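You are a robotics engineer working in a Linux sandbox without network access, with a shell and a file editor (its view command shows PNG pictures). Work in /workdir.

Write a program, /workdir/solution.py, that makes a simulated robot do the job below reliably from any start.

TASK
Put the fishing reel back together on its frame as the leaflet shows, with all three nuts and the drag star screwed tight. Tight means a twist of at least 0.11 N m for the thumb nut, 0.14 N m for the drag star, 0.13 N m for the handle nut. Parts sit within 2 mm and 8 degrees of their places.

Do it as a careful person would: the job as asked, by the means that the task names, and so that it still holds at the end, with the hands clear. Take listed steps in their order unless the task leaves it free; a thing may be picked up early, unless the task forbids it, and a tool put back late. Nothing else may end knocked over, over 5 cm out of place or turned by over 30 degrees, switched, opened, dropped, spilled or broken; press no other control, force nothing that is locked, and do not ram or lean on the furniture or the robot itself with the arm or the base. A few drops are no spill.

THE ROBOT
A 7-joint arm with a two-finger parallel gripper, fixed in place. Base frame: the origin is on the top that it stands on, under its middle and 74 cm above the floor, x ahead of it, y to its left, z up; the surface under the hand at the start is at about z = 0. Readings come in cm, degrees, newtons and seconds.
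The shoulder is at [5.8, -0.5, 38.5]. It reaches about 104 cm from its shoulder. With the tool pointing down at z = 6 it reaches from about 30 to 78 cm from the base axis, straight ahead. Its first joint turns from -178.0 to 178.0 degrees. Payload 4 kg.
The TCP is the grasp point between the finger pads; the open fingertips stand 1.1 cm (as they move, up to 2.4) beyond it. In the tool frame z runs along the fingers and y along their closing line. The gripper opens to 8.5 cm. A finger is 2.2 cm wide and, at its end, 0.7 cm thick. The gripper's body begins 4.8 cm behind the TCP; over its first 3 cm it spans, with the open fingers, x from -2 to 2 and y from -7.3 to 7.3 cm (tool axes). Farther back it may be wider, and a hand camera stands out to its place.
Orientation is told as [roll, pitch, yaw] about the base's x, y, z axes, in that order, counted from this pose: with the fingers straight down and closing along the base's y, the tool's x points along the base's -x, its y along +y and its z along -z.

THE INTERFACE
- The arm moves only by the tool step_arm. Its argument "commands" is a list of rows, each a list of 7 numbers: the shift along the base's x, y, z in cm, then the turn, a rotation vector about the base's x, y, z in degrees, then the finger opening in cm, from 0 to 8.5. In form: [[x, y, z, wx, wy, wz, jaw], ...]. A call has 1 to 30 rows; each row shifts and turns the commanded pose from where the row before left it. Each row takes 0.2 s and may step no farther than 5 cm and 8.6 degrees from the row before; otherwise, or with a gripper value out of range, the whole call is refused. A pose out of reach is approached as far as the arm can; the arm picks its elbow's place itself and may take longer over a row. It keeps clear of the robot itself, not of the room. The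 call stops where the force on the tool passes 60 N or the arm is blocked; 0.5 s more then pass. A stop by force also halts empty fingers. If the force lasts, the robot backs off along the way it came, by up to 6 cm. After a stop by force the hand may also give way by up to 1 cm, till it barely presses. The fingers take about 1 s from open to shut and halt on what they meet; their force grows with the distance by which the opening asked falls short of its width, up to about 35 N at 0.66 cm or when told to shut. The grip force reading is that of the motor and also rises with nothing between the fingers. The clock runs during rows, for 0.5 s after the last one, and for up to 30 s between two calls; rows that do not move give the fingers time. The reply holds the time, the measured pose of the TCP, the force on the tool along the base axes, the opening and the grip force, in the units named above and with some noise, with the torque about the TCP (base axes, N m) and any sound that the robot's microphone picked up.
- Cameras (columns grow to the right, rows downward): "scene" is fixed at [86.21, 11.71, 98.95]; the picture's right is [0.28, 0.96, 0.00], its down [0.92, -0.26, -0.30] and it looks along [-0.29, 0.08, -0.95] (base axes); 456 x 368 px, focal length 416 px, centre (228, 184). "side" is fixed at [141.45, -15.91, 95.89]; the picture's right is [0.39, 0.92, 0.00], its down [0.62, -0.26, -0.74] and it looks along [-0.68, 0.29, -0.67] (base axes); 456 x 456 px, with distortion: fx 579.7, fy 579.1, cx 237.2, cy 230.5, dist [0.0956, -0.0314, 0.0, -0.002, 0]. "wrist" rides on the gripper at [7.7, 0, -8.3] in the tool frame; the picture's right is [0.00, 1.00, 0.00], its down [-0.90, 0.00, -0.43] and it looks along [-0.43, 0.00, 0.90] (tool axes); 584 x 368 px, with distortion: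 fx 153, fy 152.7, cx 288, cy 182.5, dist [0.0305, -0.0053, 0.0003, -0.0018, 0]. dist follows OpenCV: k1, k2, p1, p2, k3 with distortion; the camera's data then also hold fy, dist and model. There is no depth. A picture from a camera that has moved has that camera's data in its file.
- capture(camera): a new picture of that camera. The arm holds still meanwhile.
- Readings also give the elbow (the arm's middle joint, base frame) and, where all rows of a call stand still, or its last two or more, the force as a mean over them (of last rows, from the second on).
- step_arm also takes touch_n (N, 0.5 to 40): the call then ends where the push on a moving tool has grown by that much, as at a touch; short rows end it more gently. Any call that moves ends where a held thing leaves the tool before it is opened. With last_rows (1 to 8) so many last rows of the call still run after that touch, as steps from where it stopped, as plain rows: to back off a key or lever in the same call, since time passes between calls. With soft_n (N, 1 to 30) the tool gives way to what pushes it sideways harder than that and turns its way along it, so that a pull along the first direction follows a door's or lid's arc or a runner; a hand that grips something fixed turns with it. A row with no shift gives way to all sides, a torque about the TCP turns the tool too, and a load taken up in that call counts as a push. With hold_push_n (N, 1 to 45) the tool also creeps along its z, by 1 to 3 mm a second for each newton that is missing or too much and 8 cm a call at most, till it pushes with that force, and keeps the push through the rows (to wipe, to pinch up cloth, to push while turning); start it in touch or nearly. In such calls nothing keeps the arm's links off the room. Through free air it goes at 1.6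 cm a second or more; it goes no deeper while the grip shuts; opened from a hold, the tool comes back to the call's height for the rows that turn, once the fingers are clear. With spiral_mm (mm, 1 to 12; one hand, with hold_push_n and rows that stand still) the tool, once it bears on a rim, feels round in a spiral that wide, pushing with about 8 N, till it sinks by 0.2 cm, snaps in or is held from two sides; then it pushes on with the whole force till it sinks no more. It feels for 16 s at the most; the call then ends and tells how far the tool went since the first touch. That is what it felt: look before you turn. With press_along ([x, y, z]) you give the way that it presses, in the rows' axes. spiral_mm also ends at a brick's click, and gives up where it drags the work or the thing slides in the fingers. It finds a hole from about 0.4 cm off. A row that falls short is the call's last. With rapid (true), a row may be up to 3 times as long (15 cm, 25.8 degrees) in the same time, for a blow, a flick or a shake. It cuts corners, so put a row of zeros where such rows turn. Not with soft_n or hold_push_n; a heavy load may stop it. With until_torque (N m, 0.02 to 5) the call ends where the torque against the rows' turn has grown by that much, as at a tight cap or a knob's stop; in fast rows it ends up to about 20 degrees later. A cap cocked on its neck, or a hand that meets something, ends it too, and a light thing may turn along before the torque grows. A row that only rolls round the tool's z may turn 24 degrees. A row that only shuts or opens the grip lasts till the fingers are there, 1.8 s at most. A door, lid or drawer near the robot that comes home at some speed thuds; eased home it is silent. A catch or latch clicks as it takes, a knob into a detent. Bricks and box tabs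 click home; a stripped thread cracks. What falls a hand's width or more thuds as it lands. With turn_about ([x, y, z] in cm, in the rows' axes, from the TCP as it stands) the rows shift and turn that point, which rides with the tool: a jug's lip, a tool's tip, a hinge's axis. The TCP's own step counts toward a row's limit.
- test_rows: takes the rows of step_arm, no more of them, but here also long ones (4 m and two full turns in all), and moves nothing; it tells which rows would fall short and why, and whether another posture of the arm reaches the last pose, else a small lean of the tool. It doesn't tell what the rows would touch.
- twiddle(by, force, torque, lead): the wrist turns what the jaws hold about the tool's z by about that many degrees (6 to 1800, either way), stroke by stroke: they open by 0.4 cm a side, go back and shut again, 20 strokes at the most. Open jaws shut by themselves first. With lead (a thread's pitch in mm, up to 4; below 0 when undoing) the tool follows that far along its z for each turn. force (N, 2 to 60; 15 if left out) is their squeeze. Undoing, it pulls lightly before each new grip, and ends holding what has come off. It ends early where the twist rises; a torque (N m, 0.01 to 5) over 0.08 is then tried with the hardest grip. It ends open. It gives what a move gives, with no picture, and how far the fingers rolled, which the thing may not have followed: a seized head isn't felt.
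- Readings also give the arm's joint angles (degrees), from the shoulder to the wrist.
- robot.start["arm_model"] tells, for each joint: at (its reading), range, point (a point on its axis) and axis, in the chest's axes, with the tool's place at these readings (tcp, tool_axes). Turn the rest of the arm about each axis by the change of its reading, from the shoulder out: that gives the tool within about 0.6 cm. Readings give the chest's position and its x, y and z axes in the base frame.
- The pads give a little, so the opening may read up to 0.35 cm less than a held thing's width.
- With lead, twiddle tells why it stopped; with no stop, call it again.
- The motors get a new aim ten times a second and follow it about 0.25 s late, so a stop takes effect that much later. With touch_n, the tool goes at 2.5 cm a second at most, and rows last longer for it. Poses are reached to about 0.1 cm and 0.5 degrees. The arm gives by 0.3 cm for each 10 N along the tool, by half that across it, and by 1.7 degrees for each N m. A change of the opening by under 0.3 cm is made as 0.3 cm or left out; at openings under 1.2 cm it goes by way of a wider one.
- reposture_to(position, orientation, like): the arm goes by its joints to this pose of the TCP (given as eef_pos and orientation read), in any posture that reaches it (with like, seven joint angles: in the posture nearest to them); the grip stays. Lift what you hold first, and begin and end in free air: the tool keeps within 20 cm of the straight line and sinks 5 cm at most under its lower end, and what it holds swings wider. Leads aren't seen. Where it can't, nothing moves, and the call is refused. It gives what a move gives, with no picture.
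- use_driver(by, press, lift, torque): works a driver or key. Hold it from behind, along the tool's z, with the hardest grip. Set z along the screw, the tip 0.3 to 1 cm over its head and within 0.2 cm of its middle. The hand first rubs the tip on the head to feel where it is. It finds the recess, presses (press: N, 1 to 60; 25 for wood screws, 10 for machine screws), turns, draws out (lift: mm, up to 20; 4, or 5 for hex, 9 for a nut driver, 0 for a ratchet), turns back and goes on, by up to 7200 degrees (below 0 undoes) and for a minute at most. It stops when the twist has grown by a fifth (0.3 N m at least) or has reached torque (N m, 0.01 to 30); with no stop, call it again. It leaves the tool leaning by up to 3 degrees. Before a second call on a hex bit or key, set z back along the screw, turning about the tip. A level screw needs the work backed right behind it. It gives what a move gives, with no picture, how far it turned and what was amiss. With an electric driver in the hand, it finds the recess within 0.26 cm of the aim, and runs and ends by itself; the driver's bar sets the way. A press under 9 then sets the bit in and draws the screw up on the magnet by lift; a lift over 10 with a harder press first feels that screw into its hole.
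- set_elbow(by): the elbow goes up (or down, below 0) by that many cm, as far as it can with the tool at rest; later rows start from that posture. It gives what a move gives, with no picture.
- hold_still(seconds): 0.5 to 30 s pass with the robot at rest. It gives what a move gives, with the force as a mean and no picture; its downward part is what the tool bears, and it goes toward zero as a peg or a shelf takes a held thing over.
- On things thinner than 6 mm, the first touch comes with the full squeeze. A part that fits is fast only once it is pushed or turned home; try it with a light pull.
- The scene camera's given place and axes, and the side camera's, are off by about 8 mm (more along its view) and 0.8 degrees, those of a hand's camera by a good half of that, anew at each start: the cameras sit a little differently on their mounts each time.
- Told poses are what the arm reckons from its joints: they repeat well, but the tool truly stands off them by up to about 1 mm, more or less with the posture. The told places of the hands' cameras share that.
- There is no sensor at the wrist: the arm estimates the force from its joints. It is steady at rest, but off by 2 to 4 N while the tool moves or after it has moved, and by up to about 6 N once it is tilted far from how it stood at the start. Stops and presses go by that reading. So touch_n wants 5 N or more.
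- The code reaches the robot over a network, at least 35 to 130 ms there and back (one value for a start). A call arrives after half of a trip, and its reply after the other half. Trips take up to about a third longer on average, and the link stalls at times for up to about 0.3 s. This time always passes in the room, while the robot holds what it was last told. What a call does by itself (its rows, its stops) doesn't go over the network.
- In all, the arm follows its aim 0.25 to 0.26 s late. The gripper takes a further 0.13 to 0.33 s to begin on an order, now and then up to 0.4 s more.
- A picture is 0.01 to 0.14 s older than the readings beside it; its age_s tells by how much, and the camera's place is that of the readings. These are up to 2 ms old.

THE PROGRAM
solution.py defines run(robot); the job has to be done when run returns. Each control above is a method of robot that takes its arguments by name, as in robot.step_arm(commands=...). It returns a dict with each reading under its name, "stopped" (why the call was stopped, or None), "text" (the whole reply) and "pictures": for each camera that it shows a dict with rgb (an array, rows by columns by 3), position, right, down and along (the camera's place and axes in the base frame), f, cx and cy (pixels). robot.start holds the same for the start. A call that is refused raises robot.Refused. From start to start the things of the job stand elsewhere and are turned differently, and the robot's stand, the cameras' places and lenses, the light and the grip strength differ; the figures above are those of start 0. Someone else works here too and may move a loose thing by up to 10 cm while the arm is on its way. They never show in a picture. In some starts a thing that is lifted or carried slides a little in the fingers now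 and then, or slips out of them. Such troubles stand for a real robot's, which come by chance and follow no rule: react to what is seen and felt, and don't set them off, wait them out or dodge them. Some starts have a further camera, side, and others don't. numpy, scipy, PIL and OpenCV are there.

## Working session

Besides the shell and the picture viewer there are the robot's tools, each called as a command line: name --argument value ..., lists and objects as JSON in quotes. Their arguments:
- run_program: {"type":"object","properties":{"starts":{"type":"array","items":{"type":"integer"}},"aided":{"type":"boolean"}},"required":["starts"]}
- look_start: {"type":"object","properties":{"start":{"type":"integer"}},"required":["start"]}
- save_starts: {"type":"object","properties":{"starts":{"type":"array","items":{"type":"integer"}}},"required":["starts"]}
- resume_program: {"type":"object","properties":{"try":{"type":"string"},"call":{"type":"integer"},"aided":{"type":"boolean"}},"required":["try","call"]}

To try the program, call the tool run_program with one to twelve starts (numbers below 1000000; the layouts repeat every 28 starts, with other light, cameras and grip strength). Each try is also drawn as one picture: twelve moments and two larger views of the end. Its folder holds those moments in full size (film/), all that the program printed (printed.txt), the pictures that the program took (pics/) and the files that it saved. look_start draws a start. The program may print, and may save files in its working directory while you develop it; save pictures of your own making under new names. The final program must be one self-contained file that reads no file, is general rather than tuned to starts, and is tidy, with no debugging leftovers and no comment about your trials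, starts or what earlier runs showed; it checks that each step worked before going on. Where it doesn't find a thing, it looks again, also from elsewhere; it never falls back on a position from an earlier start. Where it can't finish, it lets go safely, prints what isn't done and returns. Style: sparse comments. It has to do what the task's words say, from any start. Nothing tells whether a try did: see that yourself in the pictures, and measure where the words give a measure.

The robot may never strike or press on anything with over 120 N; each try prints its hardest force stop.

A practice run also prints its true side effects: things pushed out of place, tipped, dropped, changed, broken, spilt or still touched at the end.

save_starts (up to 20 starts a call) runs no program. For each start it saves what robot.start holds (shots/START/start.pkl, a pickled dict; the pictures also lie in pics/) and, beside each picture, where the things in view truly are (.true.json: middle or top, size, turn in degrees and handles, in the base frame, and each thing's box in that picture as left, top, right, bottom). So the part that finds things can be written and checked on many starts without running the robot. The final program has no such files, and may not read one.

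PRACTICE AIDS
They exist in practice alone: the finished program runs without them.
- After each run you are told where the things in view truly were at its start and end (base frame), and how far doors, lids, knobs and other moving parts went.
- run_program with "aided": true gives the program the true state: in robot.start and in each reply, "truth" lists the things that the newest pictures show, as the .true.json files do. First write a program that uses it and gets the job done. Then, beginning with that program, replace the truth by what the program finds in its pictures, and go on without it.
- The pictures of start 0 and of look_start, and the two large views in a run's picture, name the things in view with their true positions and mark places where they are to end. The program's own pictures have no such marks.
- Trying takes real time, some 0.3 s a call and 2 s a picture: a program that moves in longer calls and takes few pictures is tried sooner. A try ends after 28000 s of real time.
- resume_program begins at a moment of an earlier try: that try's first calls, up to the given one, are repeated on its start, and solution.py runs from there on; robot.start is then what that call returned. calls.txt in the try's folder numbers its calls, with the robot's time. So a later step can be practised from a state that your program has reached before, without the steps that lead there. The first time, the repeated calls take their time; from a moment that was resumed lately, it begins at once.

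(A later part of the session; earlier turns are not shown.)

```bash
cd /workdir; cat src/e_fit.py src/f_search.py
```

```text
FINE = 4
BLUR = .85
CONTRAST = (np.eye(3) - .55 / 3).astype('f4')      # shadows change lightness, so colour counts for more
SLIDES = [(1, 0, 0, 0, 0, 0), (0, 1, 0, 0, 0, 0)]
TURN = [(0, 0, 0, 0, 0, 1)]


def coverage(view, kind, where, window, blur=BLUR):
    """For each pixel of the window, the share of the ground and of each colour's level and steep faces."""
    low, size = window
    pixels = ((view.project(apply(where, kind.ends)) - low + .5) * FINE - .5) * 16
    pixels = np.clip(pixels, -2e5, 2e5).round().astype('i4')
    eye, lying, faces = apply(inverse(where), view.place)[2], int(abs(where[2, 2]) < .75), []
    for solid in kind.solids:
        count, label = len(solid.outline), 1 + 2 * kind.colours.index(solid.colour)
        both, pixels = pixels[:2 * count], pixels[2 * count:]
        nearness = -abs(eye - np.clip(eye, solid.bottom, solid.top))
        if not solid.hole:
            faces.append((nearness, 0, label + 1 - lying, cv2.convexHull(both)))
        if nearness:
            faces.append((nearness, 1 + solid.hole, label + lying, both[count:] if eye > solid.top else both[:count]))
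    labels = np.zeros(size[::-1] * FINE, 'u1')
    for _, _, label, outline in sorted(faces, key=lambda face: face[:2]):
        cv2.fillConvexPoly(labels, outline, label, shift=4)
    shares = [cv2.resize(cv2.compare(labels, label, cv2.CMP_EQ), tuple(size), interpolation=cv2.INTER_AREA)
              for label in range(len(kind.palette))]
    return cv2.GaussianBlur(np.dstack(shares).astype('f4') / 255, (0, 0), blur)


def nudged(where, move):
    """The pose shifted, and turned about its own origin."""
    return pose(where[:3, 3] + move[:3], spin(move[3:]) @ where[:3, :3])


def displacement(kind, a, b):
    """How far the points of a thing are apart at most between two of its poses."""
    return np.linalg.norm(apply(a, kind.ends) - apply(b, kind.ends), axis=1).max()


class Patch:
    """The pixels of a view on and round a thing, with the colours that explain them best."""

    def __init__(self, view, kind, where, usable=None, ring=2.5, blur=BLUR):
        self.view, self.kind, self.where, self.blur = view, kind, where, blur
        outline = view.project(apply(where, kind.ends))
        limits = np.array(view.colour.shape[1::-1])
        low = np.clip(np.floor(outline.min(0) - ring - 3), 0, limits - 2).astype(int)
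        high = np.clip(np.ceil(outline.max(0) + ring + 3), low + 2, limits).astype(int)
        self.window = low, high - low
        crop = np.s_[low[1]:high[1], low[0]:high[0]]
        shares = coverage(view, kind, where, self.window, blur)
        outside = cv2.distanceTransform((shares[..., 0] > .5).astype('u1'), cv2.DIST_L2, 3)
        weights = np.clip(ring + 1 - outside, 0, 1) * (view.clear if usable is None else usable)[crop]
        self.chosen = weights > 0
        self.weights, self.shares = weights[self.chosen], shares[self.chosen]
        self.pixels = view.colour[crop][self.chosen]
        area = cv2.contourArea(cv2.convexHull(outline.astype('f4')))
        self.seen = (self.weights @ (1 - self.shares[:, 0])) / max((1 - shares[..., 0]).sum(), 1.)
        self.seen *= min(1., cv2.contourArea(cv2.convexHull(np.clip(outline, 0, limits).astype('f4'))) / max(area, 1.))
        self.trust = self.weights
        for _ in range(3):
            weighted = self.shares.T * self.trust
            self.palette = np.linalg.solve(weighted @ self.shares + .5 * np.eye(len(kind.palette)),
                                           weighted @ self.pixels + .5 * kind.palette)
            self.error = (self.pixels - self.shares @ self.palette) @ CONTRAST
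            self.trust = self.weights / (1 + (self.error ** 2).sum(1) / .15 ** 2)

    def slopes(self, moves):
        """How the pixels change with each move, and the moves scaled to about a third of a pixel."""
        step = .3 / self.view.scale(self.where[:3, 3])
        sizes = np.array([step if any(move[:3]) else np.degrees(step / self.kind.radius) for move in moves])
        change = [np.subtract(*[coverage(self.view, self.kind, nudged(self.where, np.multiply(move, size * way)),
                                         self.window, self.blur)[self.chosen] for way in (1, -1)])
                  @ self.palette @ CONTRAST / (2 * size) for move, size in zip(moves, sizes)]
        return np.array(change)


def fit(views, kind, where, moves=None, blurs=(BLUR,) * 5, masks=None, **options):
    """Moves the thing's pose till its drawing agrees with the views."""
    moves = moves or SLIDES + TURN * bool(kind.symmetry or not upright(where))
    for blur in blurs:
        normal, pull = 1e-3 * np.eye(len(moves)), np.zeros(len(moves))
        for view, mask in zip(views, masks or [None] * len(views)):
            patch = Patch(view, kind, where, mask, blur=blur, **options)
            slopes = patch.slopes(moves)
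            normal += np.einsum('apc,p,bpc->ab', slopes, patch.trust, slopes)
            pull += np.einsum('apc,p,pc->a', slopes, patch.trust, patch.error)
        move = 1.4 * np.linalg.solve(normal, pull) @ moves
        length = np.linalg.norm(move[:3]) + np.radians(np.linalg.norm(move[3:])) * kind.radius
        where = nudged(where, move * min(1, .4 / max(length, 1e-9)))
        if length < .004 and blur == blurs[-1]:
            break
    return where


def misfit(view, kind, where):
    """The mean disagreement of the picture with the thing in its usual colours, from zero to one."""
    patch = Patch(view, kind, where)
    gaps = ((shades(patch.pixels) - shades(patch.shares @ kind.palette)) / (.5, .25, .12)) ** 2
    return 1 - patch.weights @ np.exp(-.5 * gaps.sum(1)) / max(patch.weights.sum(), 1.)


def calibrate(views, frame):
    """The hand camera's mounting error and the frame's pose, from the marks on the frame."""
    mount, sightings = np.zeros(6), []
    guesses = [fit([view], FRAME, frame, blurs=(2.5, 2.5, 2, 1.5, 1.2, 1, 1, 1)) for view in views]
    place = np.r_[frame[:2, 3], heading(frame[:3, 0])]

    def errors(values):
        return np.concatenate([view.correct(values[:6]).project(apply(flat(*values[6:]), mark)) - pixel
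                               for view, mark, pixel in sightings] + [values[:6] * .02])

    for _ in range(2):
        sightings.clear()
        for (view, guess), (kind, mark) in itertools.product(zip(views, guesses), MARKS):
            start = guess @ pose(mark)
            found = fit([view], kind, start, blurs=(1.3,) + (BLUR,) * 5, ring=2)
            if apart(found, start) < .4 and Patch(view, kind, found).seen > .9:
                sightings.append((view, mark, view.project(found[:3, 3])))
        if len(sightings) < 3 * len(views):
            raise Trouble('too few marks of the frame were seen')
        result = least_squares(errors, np.r_[mount, place], loss='cauchy', f_scale=.3)
        mount, place = result.x[:6], result.x[6:]
        guesses = [flat(*place)] * len(views)
        spread = np.median(abs(errors(result.x)))
    if spread > .4:
        raise Trouble('the marks of the frame do not agree')
    frame = min((flat(*place[:2], place[2] + half) for half in (0, 180)),
                key=lambda where: sum(misfit(view, FRAME, where) for view in views))
    return mount, frame, spread, len(sightings)


def spot_leaflet(views, frame):
    """The pose of the leaflet: paper within its sheet's outline and none just outside of it."""
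    def border(inset):
        across, up = np.linspace(inset - 21, 21 - inset, 15), np.linspace(inset, 30 - inset, 11)
        return np.vstack([sheet_points(across, up[[0, -1], None]), sheet_points(across[[0, -1], None], up)])

    papers = [(likeness(shades(view.colour), PAPER, (.45, .13, .06)) - .3) * view.clear for view in views]
    points = np.vstack([border(.5), sheet_points(np.linspace(-18, 18, 9)[:, None], np.linspace(3, 27, 6)), border(-.7)])
    signs = np.r_[np.ones(len(points) - len(border(0))), -np.ones(len(border(0)))]

    def best(xs, ys, yaws):
        offsets = np.array(list(itertools.product(xs, ys, [0])), float)[:, None]
        scores = [sum(view.sample(paper, apply(frame, points @ rz(yaw).T + offsets)) @ signs
                      for view, paper in zip(views, papers)) for yaw in yaws]
        yaw, offset = np.unravel_index(np.argmax(scores), np.shape(scores))
        return *offsets[offset, 0, :2], yaws[yaw], np.max(scores) / len(views)

    x, y, yaw, _ = best(np.arange(-24, 25, 2), np.arange(16, 48, 1.5), np.arange(-45, 46, 5))
    x, y, yaw, score = best(*[middle + np.arange(-5, 6) * step for middle, step in ((x, .4), (y, .3), (yaw, 1))])
    return frame @ flat(x, y, yaw), score


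# ---------------------------------------------------------------- finding things

FAIR, POOR = .32, .25


@dataclass(eq=False)
class Thing:
    kind: Kind
    pose: np.ndarray = None
    fitted: bool = False
    unsure: bool = False
    retaken: bool = False
    last_seen: np.ndarray = None

    @property
    def middle(self):
        """The place on the ground under its middle."""
        return apply(self.pose, self.kind.middle(self.pose[2, 2] > .7)) * (1, 1, 0)

    @property
    def cloud(self):
        return apply(self.pose, self.kind.cloud)

    @property
    def pieces(self):
        return [apply(self.pose, solid.ends) for solid in self.kind.solids if not solid.hole]


def masked(view, pieces, thing=None):
    """One where neither the hand nor any of these convex pieces is seen, except those behind the thing."""
    mask = np.ones_like(view.clear)
    for piece in pieces:
        view.cover(mask, piece)
    if thing is not None:
        front = np.zeros_like(mask)
        for piece in thing.pieces:
            view.cover(front, piece, 1)
        reach = np.linalg.norm(thing.pose[:2, 3] - view.place[:2])
        for piece in pieces:
            if np.linalg.norm(piece[:, :2] - view.place[:2], axis=1).min() < reach:
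                view.cover(front, piece)
        mask = np.maximum(mask, front)
    return view.clear * cv2.erode(mask, np.ones((3, 3), 'u1'))


def worth(view, places):
    """How well the view shows these places: near and from above is best."""
    sight = view.place - places
    distance = np.linalg.norm(sight, axis=-1)
    return (sight[..., 2] / distance) ** 2 * (30 / distance) ** 2


def agreement(kind, shares, pixels, ground=TABLE):
    """For each pixel, how well the usual colours explain it under some shading and gloss."""
    palette = np.vstack([np.multiply(ground, .8), kind.palette[1:]])
    shiny = np.r_[0, np.repeat([colour in METALS for colour in kind.colours], 2)]
    steep = np.arange(len(palette)) % 2 == 0
    expected, shares = shares @ palette, shares[..., None]
    doubts = np.hstack([shares * palette * (.3 + .2 * shiny[:, None]), shares * .3 * (shiny * steep)[:, None] * TABLE,
                        (1 - shares[:, :1]) * .1 * np.array(PALE),
                        .25 * np.sqrt(shares) * (palette - expected[:, None])])
    spread = np.einsum('pli,plj->pij', doubts, doubts) + (.02 + .04 * expected.max(1))[:, None, None] ** 2 * np.eye(3)
    gaps = pixels - expected
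    return np.exp(-.25 * (gaps * np.linalg.solve(spread, gaps[..., None])[..., 0]).sum(1))


def rating(views, masks, kind, where):
    """From zero to one, how well the thing, with table or wood round it, explains the views."""
    inside, around, seen = np.array([0, 1e-3]), np.array([1e-3, 1e-3]), 0.
    for view, mask in zip(views, masks):
        patch = Patch(view, kind, where, mask, ring=max(2.5, .5 * view.scale(where[:3, 3])))
        agrees = np.maximum(agreement(kind, patch.shares, patch.pixels),
                            .9 * agreement(kind, patch.shares, patch.pixels, np.multiply(WOOD, .8)))
        agrees = np.stack([agrees, np.ones_like(agrees)])
        inside = inside + agrees @ (patch.weights * (1 - patch.shares[:, 0]))
        around = around + agrees @ (patch.weights * patch.shares[:, 0])
        seen = max(seen, patch.seen)
    return inside[0] / inside[1] * around[0] / around[1] * min(1, seen / .7)


def merged(things, origin):
    """Upright things as one shape in the origin's axes."""
    solids = []
    for thing in things:
        local = inverse(origin) @ thing.pose
        solids += [replace(solid, outline=apply(local, level(solid.outline, 0))[:, :2], bottom=solid.bottom + local[2, 3],
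                           top=solid.top + local[2, 3]) for solid in thing.kind.solids]
    return Kind('reel', solids, 0.)


def likeliest(views, things, options):
    """The one among the options, each a list of further things, that explains the views best."""
    origin, scores = things[0].pose, np.zeros(len(options))
    shapes = [merged(things + option, origin) for option in options]
    cloud = np.vstack([thing.cloud for option in options for thing in option])
    for view in views:
        low, high = np.clip(bounds(view.project(cloud)) + [[-3], [4]], 0, view.colour.shape[1::-1]).astype(int)
        crop = np.s_[low[1]:high[1], low[0]:high[0]]
        if view.clear[crop].any():
            chosen = view.clear[crop] > 0
            scores += [agreement(shape, coverage(view, shape, origin, (low, high - low))[chosen],
                                 view.colour[crop][chosen]).sum() for shape in shapes]
    log('likeliest', scores - scores.max())
    return options[scores.argmax()]


def postures(kind, peak, lean):
    """Guesses at the pose of a thing that rests so with its middle at the peak."""
    turns = range(0, 360, 45) if kind.symmetry == 360 or lean % 180 else [0]
    return [peak @ flat(0, 0, turn) @ kind.resting(lean) for turn in turns]


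def best_fit(views, masks, kind, guesses):
    results = [fit(views[:1], kind, guess, None, (2, 1.5, 1.2, 1), masks) for guess in guesses]
    results.sort(key=lambda result: -rating(views[:1], masks, kind, result))
    results = [fit(views, kind, result, None, (1.2, 1, BLUR, BLUR), masks) for result in results[:len(views)]]
    return max([(rating(views, masks, kind, result), result) for result in results], key=lambda pair: pair[0])


def top_view(kind, where, half, step):
    """The number of each colour of the thing as it is seen from above, and zero round it."""
    labels = np.zeros((2 * round(half / step) + 1,) * 2, 'u1')
    for solid in sorted(kind.solids, key=lambda solid: apply(where, solid.ends)[:, 2].max()):
        if not solid.hole:
            outline = hull(apply(where, solid.ends)[:, :2]) / step + len(labels) // 2
            cv2.fillConvexPoly(labels, (outline * 16).round().astype('i4'), kind.colours.index(solid.colour) + 1, shift=4)
    return labels


class Search:
    """Looks for things on a square of the table, in the parts of the views that nothing known explains."""
    STEP = .3

    def __init__(self, views, middle, half, pieces):
        self.views, self.masks = views, [masked(view, pieces) for view in views]
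        self.places = grid(middle, half, self.STEP, 0.)
        self.shades = [shades(view.colour).astype('f4') for view in views]
        self.worths = [worth(view, self.places).astype('f4') for view in views]
        table = [view.sample(cv2.blur(likeness(shade, TABLE, (.6, .12, .07)), (2, 2)) * view.clear, self.places)
                 for view, shade in zip(views, self.shades)]
        self.bare = np.max(table, 0)

    def open_spots(self):
        """Places with much bare table round them."""
        room = cv2.distanceTransform((cv2.blur(self.bare, (3, 3)) > .4).astype('u1'), cv2.DIST_L2, 5) * self.STEP
        return list(self.places[::10, ::10][room[::10, ::10] > 7])

    def explain(self, pieces):
        self.masks = [mask * masked(view, pieces) for view, mask in zip(self.views, self.masks)]

    def peaks(self, kind, lean, count=4):
        """Places and turns at which the thing's main colour shows, with bare table round it."""
        rest, yaws = kind.resting(lean), range(0, 360 if lean % 180 else kind.symmetry or 1, 15)
        half = np.abs(apply(rest, kind.ends)[:, :2]).max() + 1.8
        plans = [top_view(kind, flat(0, 0, yaw) @ rest, half, self.STEP) for yaw in yaws]
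        main = np.bincount(plans[0][plans[0] > 0]).argmax()
        colour, height = kind.colours[main - 1], apply(rest, kind.middle(lean < 45))[2]
        sums = np.zeros((*self.bare.shape, 2), 'f4')
        for view, shade, mask, weight in zip(self.views, self.shades, self.masks, self.worths):
            image = np.dstack([likeness(shade, colour, (.7 if colour in METALS else .45, .2, .11)) * mask, mask])
            sums += view.sample(image, self.places + height * UP) * weight[..., None]
        coloured = (sums[..., 0] + .1 * sums[..., 1]) / (sums[..., 1] + .05) * (1.2 - self.bare)
        bare = np.maximum(self.bare, .7 * (sums[..., 1] < .05))
        scores = []
        for plan in plans:
            gap = cv2.distanceTransform((plan == 0).astype('u1'), cv2.DIST_L2, 3) * self.STEP
            inner, ring = [cv2.filter2D(image, -1, (zone / zone.sum()).astype('f4'))
                           for image, zone in ((coloured, plan == main), (bare, (gap > .2) & (gap < 1)))]
            scores.append(inner * ring ** 2)
        best, found = np.max(scores, 0), []
        while len(found) < count and best.max() > max(.04, .3 * found[0][0] if found else 0):
            cell = np.unravel_index(best.argmax(), best.shape)
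            yaw = yaws[np.argmax([score[cell] for score in scores])]
            found.append((best[cell], flat(*self.places[cell][:2], yaw)))
            cv2.circle(best, tuple(map(int, cell[::-1])), int((kind.radius + .5) / self.STEP), 0, -1)
        return [where for _, where in found]

    def best_views(self, kind, where, count=3):
        cloud = apply(where, kind.cloud)[None]
        values = [worth(view, where[:3, 3]) * view.sample(mask, cloud).mean() ** 2
                  for view, mask in zip(self.views, self.masks)]
        order = [index for index in np.argsort(values)[::-1][:count] if values[index] > .02]
        return [self.views[index] for index in order], [self.masks[index] for index in order]

    def judge(self, kind, peak, lean):
        views, masks = self.best_views(kind, peak @ kind.resting(lean))
        return best_fit(views, masks, kind, postures(kind, peak, lean)) if views else (0., peak)

    def assign(self, kinds, leaning=False):
        """Yields the kinds with their poses, the surest first, each on what the others have left."""
        kinds = list(kinds)
        while kinds:
            sought = [*dict.fromkeys(kinds), *[stack for stack in STACKS if set(STACKS[stack]) <= set(kinds)]]
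            options = [(kind, *self.judge(kind, peak, lean))
                       for kind in sought for lean in (0,) + kind.leans * leaning for peak in self.peaks(kind, lean)]
            taken, bar = [], max([FAIR] + [.7 * score for _, score, _ in options])
            for kind, score, where in sorted(options, key=lambda option: -option[1] - .03 * option[0].radius):
                members = STACKS.get(kind, {kind: 0})
                alone = all(apart(where, thing.pose) > thing.kind.radius + .3 for thing in taken)
                if score > bar and alone and set(members) <= set(kinds):
                    taken.append(Thing(kind, where))
                    for member, z in members.items():
                        kinds.remove(member)
                        yield member, raised(where, z), score
            if not taken:
                return
            self.explain([piece for thing in taken for piece in thing.pieces])
```

```bash
cd /workdir; cat src/g_bench.py
```

```text
# ---------------------------------------------------------------- the bench

OUTLOOKS = (-30, 9), (-30, -15), (0, -18), (30, -15), (30, 9), (0, 12)
SAFE_HEIGHT = 9.
HOLDERS = BLOCK, PEG


class Bench:
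    """The robot with what it knows of the table."""

    def __init__(self, robot):
        self.robot, self.arm = robot, Arm(robot)
        self.lens = inverse(self.arm.tool) @ View(robot.start['pictures']['wrist']).told
        self.mount = np.zeros(6)
        self.frame = self.leaflet = None
        self.things = [Thing(kind) for kind in [seat.kind for seat in SEATS] + list(HOLDERS)]
        self.spots = []

    def picture(self):
        picture = self.robot.capture(camera='wrist')['pictures']['wrist']
        return View(picture, self.mount, self.lens, self.arm.width)

    def known(self, *without):
        things = [Thing(STAND, np.eye(4)), Thing(FRAME, self.frame), Thing(LEAFLET, self.leaflet), *self.things]
        return [thing for thing in things if thing.pose is not None and thing not in without]

    def obstacles(self, *without):
        return np.vstack([thing.cloud for thing in self.known(*without)])

    def pieces(self, *without):
        return [piece for thing in self.known(*without) for piece in thing.pieces]

    def travel(self, goal):
        self.arm.obstacles = self.obstacles()
        self.arm.travel(goal)

    def viewpoint(self, target, height, side=None):
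        """A tool pose that has the camera as nearly over the target as the arm can bring it."""
        self.arm.obstacles = self.obstacles()
        bearing, options = self.arm.bearing(target), []
        side = bearing if side is None else side
        for turn, tilt, pull in itertools.product(range(-180, 180, 30), range(-30, 46, 15), range(-24, 25, 4)):
            axes = pointing(side + turn, tilt)
            eye = target + rz(bearing) @ (pull, 0, height)
            x, y, z = (target - eye) @ axes
            if -.6 * z < x < .12 * z and abs(y) < .8 * z:
                options.append((abs(pull) + abs(tilt) / 6 + abs(turn) / 45, pose(eye - axes @ CAMERA, axes)))
        for _, tool in sorted(options, key=lambda option: option[0]):
            if self.arm.free(tool, 2.5):
                return tool
        raise Trouble('no place to look from')

    def look(self, target, height, side=None):
        self.travel(self.viewpoint(np.asarray(target, float), height, side))
        return self.picture()

    def find_frame(self):
        """Finds the frame and the leaflet, and corrects the hand camera's mounting on the way."""
        self.arm.floor = 27.5
        self.arm.move(raised(self.arm.aim, max(0, 33 - self.arm.aim[2, 3])))
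        spots = [spot_frame(View(picture), (35, 10), 70) for picture in self.robot.start['pictures'].values()]
        targets = [where[:3, 3] for score, where in sorted(spots, key=lambda spot: -spot[0]) if score > .05]
        targets += [self.arm.shoulder * (1, 1, 0) + rz(bearing) @ (50, 0, 0) for bearing in (30, -10, 70, -50)]
        for target in targets:
            score, frame = spot_frame(self.look(target, 42), target, 35)
            if score > .12:
                break
        else:
            raise Trouble('the frame was not found')
        views = [self.look(frame[:3, 3], 42)]
        self.frame, self.arm.floor = spot_frame(views[0], frame[:3, 3], 16)[1], SAFE_HEIGHT
        middle, bearing = self.frame[:3, 3], self.arm.bearing(self.frame[:3, 3])
        for turn, height, ahead in ((90, 27, -4), (150, 16.5, 0), (75, 16.5, -5), (0, 16.5, 0),
                                    (-75, 16.5, -5), (-150, 16.5, 0), (-90, 27, 4)):
            self.travel(pose(middle + rz(bearing + turn) @ (ahead, 0, height), pointing(bearing + turn)))
            views.append(self.picture())
        self.mount, self.frame, spread, count = calibrate(views[1:], self.frame)
        views = [view.correct(self.mount) for view in views]
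        self.leaflet, score = spot_leaflet(views, self.frame)
        log('calibrated', self.mount, self.frame[:2, 3], heading(self.frame[:3, 0]), spread, count, 'leaflet', self.leaflet[:2, 3], heading(self.leaflet[:3, 0]), score)
        return views

    def missing(self):
        return [thing for thing in self.things if thing.pose is None and thing.kind.grips]

    def identify(self, views, middle, half, passes=(True,)):
        """Gives a pose to each thing that has none and shows in the views."""
        search = Search(views, middle, half, self.pieces())
        for leaning in passes:
            wanted = [thing for thing in self.things if thing.pose is None]
            for kind, where, score in search.assign([thing.kind for thing in wanted], leaning):
                thing = next(thing for thing in wanted if thing.kind is kind and thing.pose is None)
                thing.pose, thing.unsure = where, leaning
                log('found', kind.name, where[:3, 3], heading(where[:3, 0]), where[2, 2], score)
            if not self.missing():
                break
        return search

    def survey(self, views, passes=(True,)):
        """Looks over the whole table, and again from other places while a part is missing."""
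        outlooks = [apply(self.frame, (x, y, 0)) for x, y in OUTLOOKS]
        others = [self.arm.shoulder * (1, 1, 0) + rz(bearing) @ (reach, 0, 0)
                  for reach, way in ((28, 1), (72, -1)) for bearing in range(-60, 101, 40)[::way]]
        for targets in (outlooks, others):
            views += self.overlook([(target, 30) for target in targets])
            search = self.identify(views, self.frame[:2, 3], 66, passes)
            self.spots = self.spots or search.open_spots()
            if not self.missing():
                break

    def overlook(self, outlooks):
        """Views taken with the hand high over whatever may lie on the table."""
        self.arm.floor, views = SAFE_HEIGHT, []
        for outlook in outlooks:
            with suppress(Trouble):
                views.append(self.look(*outlook))
        self.arm.floor = 0.
        return views

    def lose(self, thing, place):
        """Forgets where the thing is, and the holder that it may have been moved with."""
        thing.pose, thing.last_seen = None, place * (1, 1, 0)
        for other in self.things:
            if other.kind in HOLDERS and other.pose is not None and apart(other.pose, pose(place)) < 1:
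                other.pose = None

    def seek(self, thing):
        """Looks for a thing where it was last seen, then everywhere."""
        log('SEEK', thing.kind.name, thing.last_seen)
        views = []
        if thing.last_seen is not None:
            bearing = self.arm.bearing(thing.last_seen)
            views = self.overlook([(thing.last_seen + rz(bearing + turn) @ (7, 0, 0), 27, bearing + turn)
                                   for turn in (90, 0, -90)])
            self.identify(views, thing.last_seen, 27)
        if thing.pose is None:
            self.survey(views)
        if thing.pose is None:
            raise Impasse(f'the {thing.kind.name} was not found')

    def flanking(self):
        """Views from either side of where the hand is."""
        middle, views = self.arm.aim, []
        for offset in (9, -9):
            tool = middle @ pose((0, offset, 0))
            if self.arm.free(tool, 2):
                self.travel(tool)
                views.append(self.picture())
        return views

    def confirm(self, thing, views, leans=()):
        """Refines the thing's pose from close views, trying these other leans too, and tells whether it is there."""
        holders = [other for other in self.things if other.kind in HOLDERS]
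        masks = [masked(view, self.pieces(thing, *holders), thing) for view in views]
        guesses = [[thing.pose]] + [postures(thing.kind, pose(thing.middle), lean) for lean in leans]
        results = [best_fit(views, masks, thing.kind, poses) for poses in guesses]
        score, where = max(results, key=lambda result: result[0] + .02 * upright(result[1]))
        score = min(score, rating(views[:1], masks, thing.kind, where))
        log('confirm', thing.kind.name, where[:3, 3], 'moved', apart(where, thing.pose), 'up', where[2, 2], 'score', score, [(round(s, 2), round(w[2, 2], 2)) for s, w in results[1:]] or '')
        if score > POOR:
            thing.pose = where
        return score > POOR

    def locate(self, thing):
        """Makes sure of the pose of a thing and of its neighbours from close by; returns the view from above."""
        for _ in range(3):
            if thing.pose is None:
                self.seek(thing)
            expected, view = thing.pose, self.look(thing.middle, 18 + thing.kind.face)
            tag('look', thing.kind.name, thing.pose)
            there = not thing.unsure and self.confirm(thing, [view]) and apart(thing.pose, expected) < .5
            if there or self.confirm(thing, [view] + self.flanking(), (0, *thing.kind.leans)):
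                for other in self.things:
                    if other is not thing and other.kind.grips and not other.fitted and other.pose is not None \
                            and apart(other.pose, thing.pose) < other.kind.radius + 6:
                        self.confirm(other, [view])
                return view
            self.lose(thing, thing.middle)
        raise Impasse(f'the {thing.kind.name} does not lie as the robot can make out')

    def inspect(self, place):
        """Views of a place on the reel."""
        view = self.look(place, 15)
        return [view] + self.flanking()

    def reel(self, *without):
        return [Thing(FRAME, self.frame)] + [thing for thing in self.things if thing.fitted and thing not in without]
```

```bash
cd /workdir; cat src/h_job.py
```

```text
# ---------------------------------------------------------------- the job

TILTS = 0, -8, 8, -16, 16, -24, 24, -30, 30, -38, 38, -45, 45, -52, 52, -60, 60, -75, 75, -90, 90
STEEPEST = 30       # a part taken with the hand tilted more than this is set down and taken anew
HOVER = 1.2
PLAY = .45


@dataclass
class Grasp:
    """The tool's pose in the part's axes, and whether the part may go to its seat so."""
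    hold: np.ndarray
    width: float
    opening: float
    direct: bool


def back(tool, by):
    return tool @ pose((0, 0, -by))


def crowding(room):
    return 6 * max(0, 1 - room) ** 2


def holds(thing, grip):
    """Poses of the tool in the thing's axes for this grip, each with its cost."""
    flip, tip = spin((180 * grip.under, 0, 0)), fingertip(grip.width)
    tilts, shifts = [tilt for tilt in TILTS if abs(tilt) <= grip.steepest], (0, -.35, .35, -.7, .7)
    for side, tilt in itertools.product(grip.sides, tilts):
        axes = flip @ pointing(side, tilt)
        world = thing.pose[:3, :3] @ axes
        if slant(world) > 61 or abs(world[2, 1]) > .35:
            continue
        for shift in shifts[:5 if 1 < grip.width < 4 else 3]:
            corner = grip.place + flip @ rz(side)[:, 0] * (shift - np.sign(tilt) * max(0, 1.1 - abs(tilt) / 30))
            hold = pose(corner + axes @ (1.1 * np.sign(tilt), 0, -tip), axes)
            tips = corners([(-1.1, -grip.width / 2, tip), (1.1, grip.width / 2, tip)])
            sunk = max(0, -.05 - apply(thing.pose @ hold, tips)[:, 2].min())
            if sunk < .75:
                cost = max(abs(tilt), slant(world)) / 10 + bool(tilt) + 3 * abs(shift) + 3 * sunk
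                yield shifted(hold, thing.pose[2, :3] * sunk), cost


def stances(kind, hold):
    """The poses over the origin in which the hand can set down what it holds so, the upright one first."""
    squared = flat(0, 0, -wrap(heading(hold[:3, 1]), 180))
    options = [kind.resting(0)] + [kind.resting(lean) @ squared @ flat(0, 0, half)
                                   for lean in kind.leans if 80 < lean < 110 for half in (0, 180)]
    boxes = hand_boxes(2.)
    return [rest for rest in options if slant(rest @ hold) < 61 and abs((rest @ hold)[2, 1]) < .1
            and lowest(boxes[2:], rest @ hold) > .3 and lowest(boxes[:2], rest @ hold) > -.45]


class Job(Bench):
    def grasps(self, thing):
        """The ways to take hold of a thing, the best first."""
        kind, options, bearing = thing.kind, [], self.arm.bearing(thing.middle)
        for grip in kind.grips:
            for hold, cost in holds(thing, grip):
                direct = grip is kind.grips[0] and slant(hold) < STEEPEST + 1
                turn = wrap(heading((thing.pose @ hold)[:3, 0]) - bearing)
                cost += abs(turn) / 180 + 5 * (not direct) + 4 * (grip is not kind.grips[0]) + 4 * (slant(hold) > 61)
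                options += [(cost + extra, Grasp(hold, grip.width, grip.width + 2 * gap, direct))
                            for gap, extra in ((.55, 0), (.3, 1))]
        others, ranked = self.obstacles(thing), []
        nearby = others[np.linalg.norm(others - thing.middle, axis=1) < 40]
        for cost, grasp in sorted(options, key=lambda option: option[0]):
            if len(ranked) > 11 and cost > sorted(ranked)[11][0] or ranked and cost > min(ranked)[0] + 3:
                break
            path = [back(thing.pose @ grasp.hold, by) for by in (0, 1.5, 3, 4.5)]
            if all(self.arm.free(tool, .12, opening=grasp.opening, obstacles=nearby) for tool in path[::3]):
                room = min(self.arm.clearance(tool, grasp.opening, obstacles=nearby) for tool in path)
                rests = stances(kind, grasp.hold)
                if room > .12 and rests and self.arm.clearance(path[0], grasp.opening, obstacles=thing.cloud) > .05:
                    ranked.append((cost + crowding(room) + 4 * (not upright(rests[0])), len(ranked), grasp))
        return [grasp for *_, grasp in sorted(ranked)]

    def placing(self, thing, hold, goals, lift, margin):
        """The best of these poses of the thing for the hand that brings it down from that much higher."""
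        others, opening, options = self.obstacles(thing), thing.kind.grips[0].width + .8, []
        for goal in goals:
            path = [raised(goal, by) @ hold for by in np.linspace(.3, lift, 4)]
            if all(self.arm.free(tool, margin, opening=opening, obstacles=others) for tool in path):
                room = min(self.arm.clearance(tool, opening, obstacles=others) for tool in path)
                roll = self.arm.solve(path[0])[6]
                options.append((crowding(room) + abs(roll - self.arm.joints[6]) / 900 + (abs(roll) > 165), goal))
        return min(options, key=lambda option: option[0])[1] if options else None

    def seating(self, thing, seat, hold, margin):
        """The pose in which the thing comes to rest on its seat, turned so as to suit the hand."""
        yaws = range(0, 360, seat.kind.symmetry if seat.kind.symmetry > 90 else 15)
        goals = [self.frame @ flat(*seat.place[:2], yaw, seat.rest) for yaw in yaws]
        return self.placing(thing, hold, goals, seat.entry + HOVER - seat.rest, margin)

    def sighting(self, thing, held, moves=None):
        """The pose in the tool's axes at which a picture shows the thing in the hand."""
        view = self.picture()
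        tag('hand', thing.kind.name, self.arm.tool @ held)
        where = fit([view], thing.kind, self.arm.tool @ held, moves, (1.5, 1.2, 1) + (BLUR,) * 4)
        return inverse(self.arm.tool) @ where

    def close_on(self, thing, grasp):
        """Comes in from behind the grasp and grips the thing."""
        tool = thing.pose @ grasp.hold
        self.arm.settle(back(tool, 4))
        self.arm.touch(tool, 1.)
        if distance(self.arm.tool, tool) > .35 or abs(self.arm.grip(0) - grasp.width) > .45:
            self.arm.grip(grasp.opening)
            self.arm.move(back(self.arm.aim, 4), 1.)
            raise Trouble(f'the grip missed the {thing.kind.name}')
        held = inverse(self.arm.tool) @ thing.pose
        seen = self.sighting(thing, held)
        log('gripped', thing.kind.name, self.arm.width, displacement(thing.kind, held, seen))
        pushed = displacement(thing.kind, held, seen) > .3
        self.arm.load = Load(seen if pushed else held, seen, bounds(thing.kind.cloud), self.arm.width)
        thing.pose = None

    def take(self, thing, seat):
        """Picks the thing up, and tells whether it can go to its seat as it is held."""
        above = self.locate(thing)
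        grasps = self.grasps(thing)
        if not grasps:
            raise Trouble(f'there is no way to take hold of the {thing.kind.name}')
        grasp = next((g for g in grasps if g.direct and self.seating(thing, seat, g.hold, .1) is not None), None)
        direct, grasp = grasp is not None, grasp or grasps[0]
        log('grasp', thing.kind.name, 'direct', direct, 'tilt', slant(grasp.hold), slant(thing.pose @ grasp.hold), 'opening', grasp.opening, 'of', len(grasps), 'r', self.arm.reach(thing.middle))
        self.arm.grip(grasp.opening)
        self.travel(back(thing.pose @ grasp.hold, 4.5))
        expected, view = thing.pose, self.picture()
        tag('pre', thing.kind.name, thing.pose)
        if not self.confirm(thing, [view, above]) or apart(thing.pose, expected) > .3:
            raise Trouble(f'the {thing.kind.name} has moved')
        self.close_on(thing, grasp)
        self.arm.move(raised(self.arm.aim, 1.2), .6)
        return direct

    def release(self, thing, where, opening):
        self.arm.load, thing.pose = None, where
        self.arm.grip(opening)
        self.arm.move(raised(self.arm.aim, 1.), 1.)

    def above(self, goal):
        """How far the thing in the hand is above this pose."""
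        return (self.arm.tool @ self.arm.load.held)[2, 3] - goal[2, 3]

    def lower(self, goal):
        self.arm.touch(raised(self.arm.aim, -self.above(goal) - .4), .4)

    def set_down(self, thing):
        """Stands the thing, or else lays it, on a free spot of the table that the hand reaches well."""
        hold, here, others = inverse(self.arm.load.held), self.arm.tool[:3, 3], self.obstacles()
        spots = [spot for spot in self.spots if -50 < self.arm.bearing(spot) < 70
                 and np.linalg.norm((others - spot)[:, :2], axis=1).min() > thing.kind.radius + 4]
        spots.sort(key=lambda spot: np.linalg.norm(spot - here) + 3 * max(0, abs(self.arm.reach(spot) - 48) - 8))
        for rest, spot in itertools.product(stances(thing.kind, hold), spots[:40:2]):
            goal = self.placing(thing, hold, [flat(*spot[:2], yaw) @ rest for yaw in range(0, 360, 15)], 2.5, .05)
            if goal is not None:
                log('STAGE', thing.kind.name, spot, goal[2, 2])
                self.travel(raised(goal, 2.5) @ hold)
                self.lower(goal)
                thing.unsure = True
                return self.release(thing, goal, self.arm.width + 1.1)
        raise Impasse(f'there is no free spot on the table for the {thing.kind.name}')

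    def slide(self, thing):
        """How far the thing has slid in the fingers since it was taken, and how much of that is upward."""
        load, tool = self.arm.load, self.arm.tool
        moves = [(*UP, 0, 0, 0), (*tool[:3, 1], 0, 0, 0)] + TURN * bool(thing.kind.symmetry)
        seen = self.sighting(thing, load.seen, moves)
        log('slide', thing.kind.name, displacement(thing.kind, seen, load.seen), tool[2, :3] @ (seen - load.seen)[:3, 3])
        return displacement(thing.kind, seen, load.seen), tool[2, :3] @ (seen - load.seen)[:3, 3]

    def push_home(self, thing, goal):
        """Lowers the thing to its place, feeling for the hole where it catches, and lets go of it there."""
        start, play = self.arm.aim, PLAY + max(0, -thing.kind.grips[0].place[2])
        self.lower(goal)
        log('foot', thing.kind.name, self.above(goal))
        for width in (4, 4, 7):
            if self.above(goal) > play:
                self.arm.feel_round(width)
                self.lower(goal)
                log('SPIRAL', thing.kind.name, self.above(goal))
        if self.above(goal) > play or self.slide(thing)[1] > .7:
            self.arm.move(raised(self.arm.aim, start[2, 3] - self.arm.aim[2, 3]), 1.)
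            raise Trouble(f'the {thing.kind.name} did not go on')
        self.release(thing, goal, self.arm.width + .85)

    def insert(self, thing, seat):
        """Brings the thing in the hand to where it rests on its seat."""
        load = self.arm.load
        goal = self.seating(thing, seat, inverse(load.held), -.15)
        if goal is None:
            raise Trouble(f'the hand cannot bring the {thing.kind.name} to its seat')
        hover = raised(goal, seat.entry + HOVER - seat.rest) @ inverse(load.held)
        try:
            self.travel(hover)
            moved, risen = self.slide(thing)
            if moved > PLAY and not thing.retaken:
                thing.retaken = True
                raise Trouble(f'the {thing.kind.name} slid in the fingers')
            if risen < -.15:
                load.held = shifted(load.held, self.arm.tool[2, :3] * risen)
            self.arm.settle(hover)
            self.push_home(thing, goal)
        except Slip:
            if apart(self.arm.tool, hover) > 4 or not self.catch(thing, seat, goal, load):
                raise
        thing.fitted = True

    def catch(self, thing, seat, goal, load):
        """Tells whether a part that fell over its seat went onto it, and pushes it home if it hangs on the way."""
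        here, grasp = self.arm.tool[:3, 3], Grasp(inverse(load.held), load.width, load.width + 1.1, True)
        self.arm.grip(grasp.opening)
        options = [[Thing(thing.kind, raised(goal, by))] for by in np.arange(0, seat.entry - seat.rest + .3, .5)]
        found = likeliest(self.inspect(goal[:3, 3]), self.reel(), [[]] + options)
        thing.pose, thing.last_seen = found[0].pose if found else None, here
        if found and distance(thing.pose, goal) > .1:
            self.travel(back(thing.pose @ grasp.hold, 4.5))
            self.close_on(thing, grasp)
            self.push_home(thing, goal)
        return bool(found)

    def tighten(self, thing, seat):
        """Screws a nut down from where it rests till the twist rises."""
        grip, depth = thing.kind.grips[0], seat.rest - seat.place[2]
        place = thing.pose[:3, 3] + UP * (.55 * (thing.kind.face - .6) + fingertip(grip.width))
        tools = [pose(place, thing.pose[:3, :3] @ pointing(side)) for side in grip.sides]
        tools = [tool for tool in tools if (joints := self.arm.solve(tool)) is not None and abs(joints[6]) < 160]
        tool = min(tools, key=lambda tool: np.linalg.norm(spin_of(tool[:3, :3] @ self.arm.tool[:3, :3].T)))
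        self.arm.grip(grip.width + 1)
        self.arm.move(raised(self.arm.aim, 3))
        self.travel(raised(tool, 4.5))
        self.arm.settle(raised(tool, 2.5))
        self.arm.touch(tool, 1.)
        turned, needed = 0., 3600 * depth / seat.lead
        for _ in range(8):
            self.arm.settle(pose(place - UP * depth * min(1, turned / needed), pointing(heading(self.arm.tool[:3, 0]))))
            reply = self.arm.twiddle(720, 1.6 * seat.tight, seat.lead)
            turned, stop = turned + reply['fingers rolled'], reply['stopped'] or ''
            slipping = re.search(r'about ([\d.]+) N m', stop)
            twist = float(slipping[1]) if slipping else 1.6 * seat.tight * ('torque asked' in stop)
            log('twiddled', seat.kind.name, self.arm.tool[2, 3] - place[2], turned, stop)
            if twist > 1.1 * seat.tight and turned > .7 * needed:
                thing.pose = raised(thing.pose, -depth)
                return self.arm.move(raised(self.arm.aim, 4), 1.)
        raise Impasse(f'the {thing.kind.name} did not screw tight')

    def complete(self, seat):
        """Fits one part, starting over when a step fails."""
        thing = next(thing for thing in self.things if thing.kind is seat.kind and not thing.fitted)
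        reason = f'the {thing.kind.name} could not be held so as to fit it'
        for _ in range(12):
            try:
                if self.arm.load:
                    self.set_down(thing)
                if self.take(thing, seat):
                    self.insert(thing, seat)
                    return self.tighten(thing, seat) if seat.tight else None
            except Slip:
                log('SLIP', thing.kind.name, self.arm.tool[:3, 3])
                self.lose(thing, self.arm.tool[:3, 3])
            except Trouble as trouble:
                log('TROUBLE', trouble)
                if thing.fitted:
                    raise
                thing.unsure, reason = True, trouble
        raise Impasse(reason)


def run(robot):
    job = Job(robot)
    job.survey(job.find_frame(), (False, True))
    for seat in SEATS:
        job.complete(seat)
```

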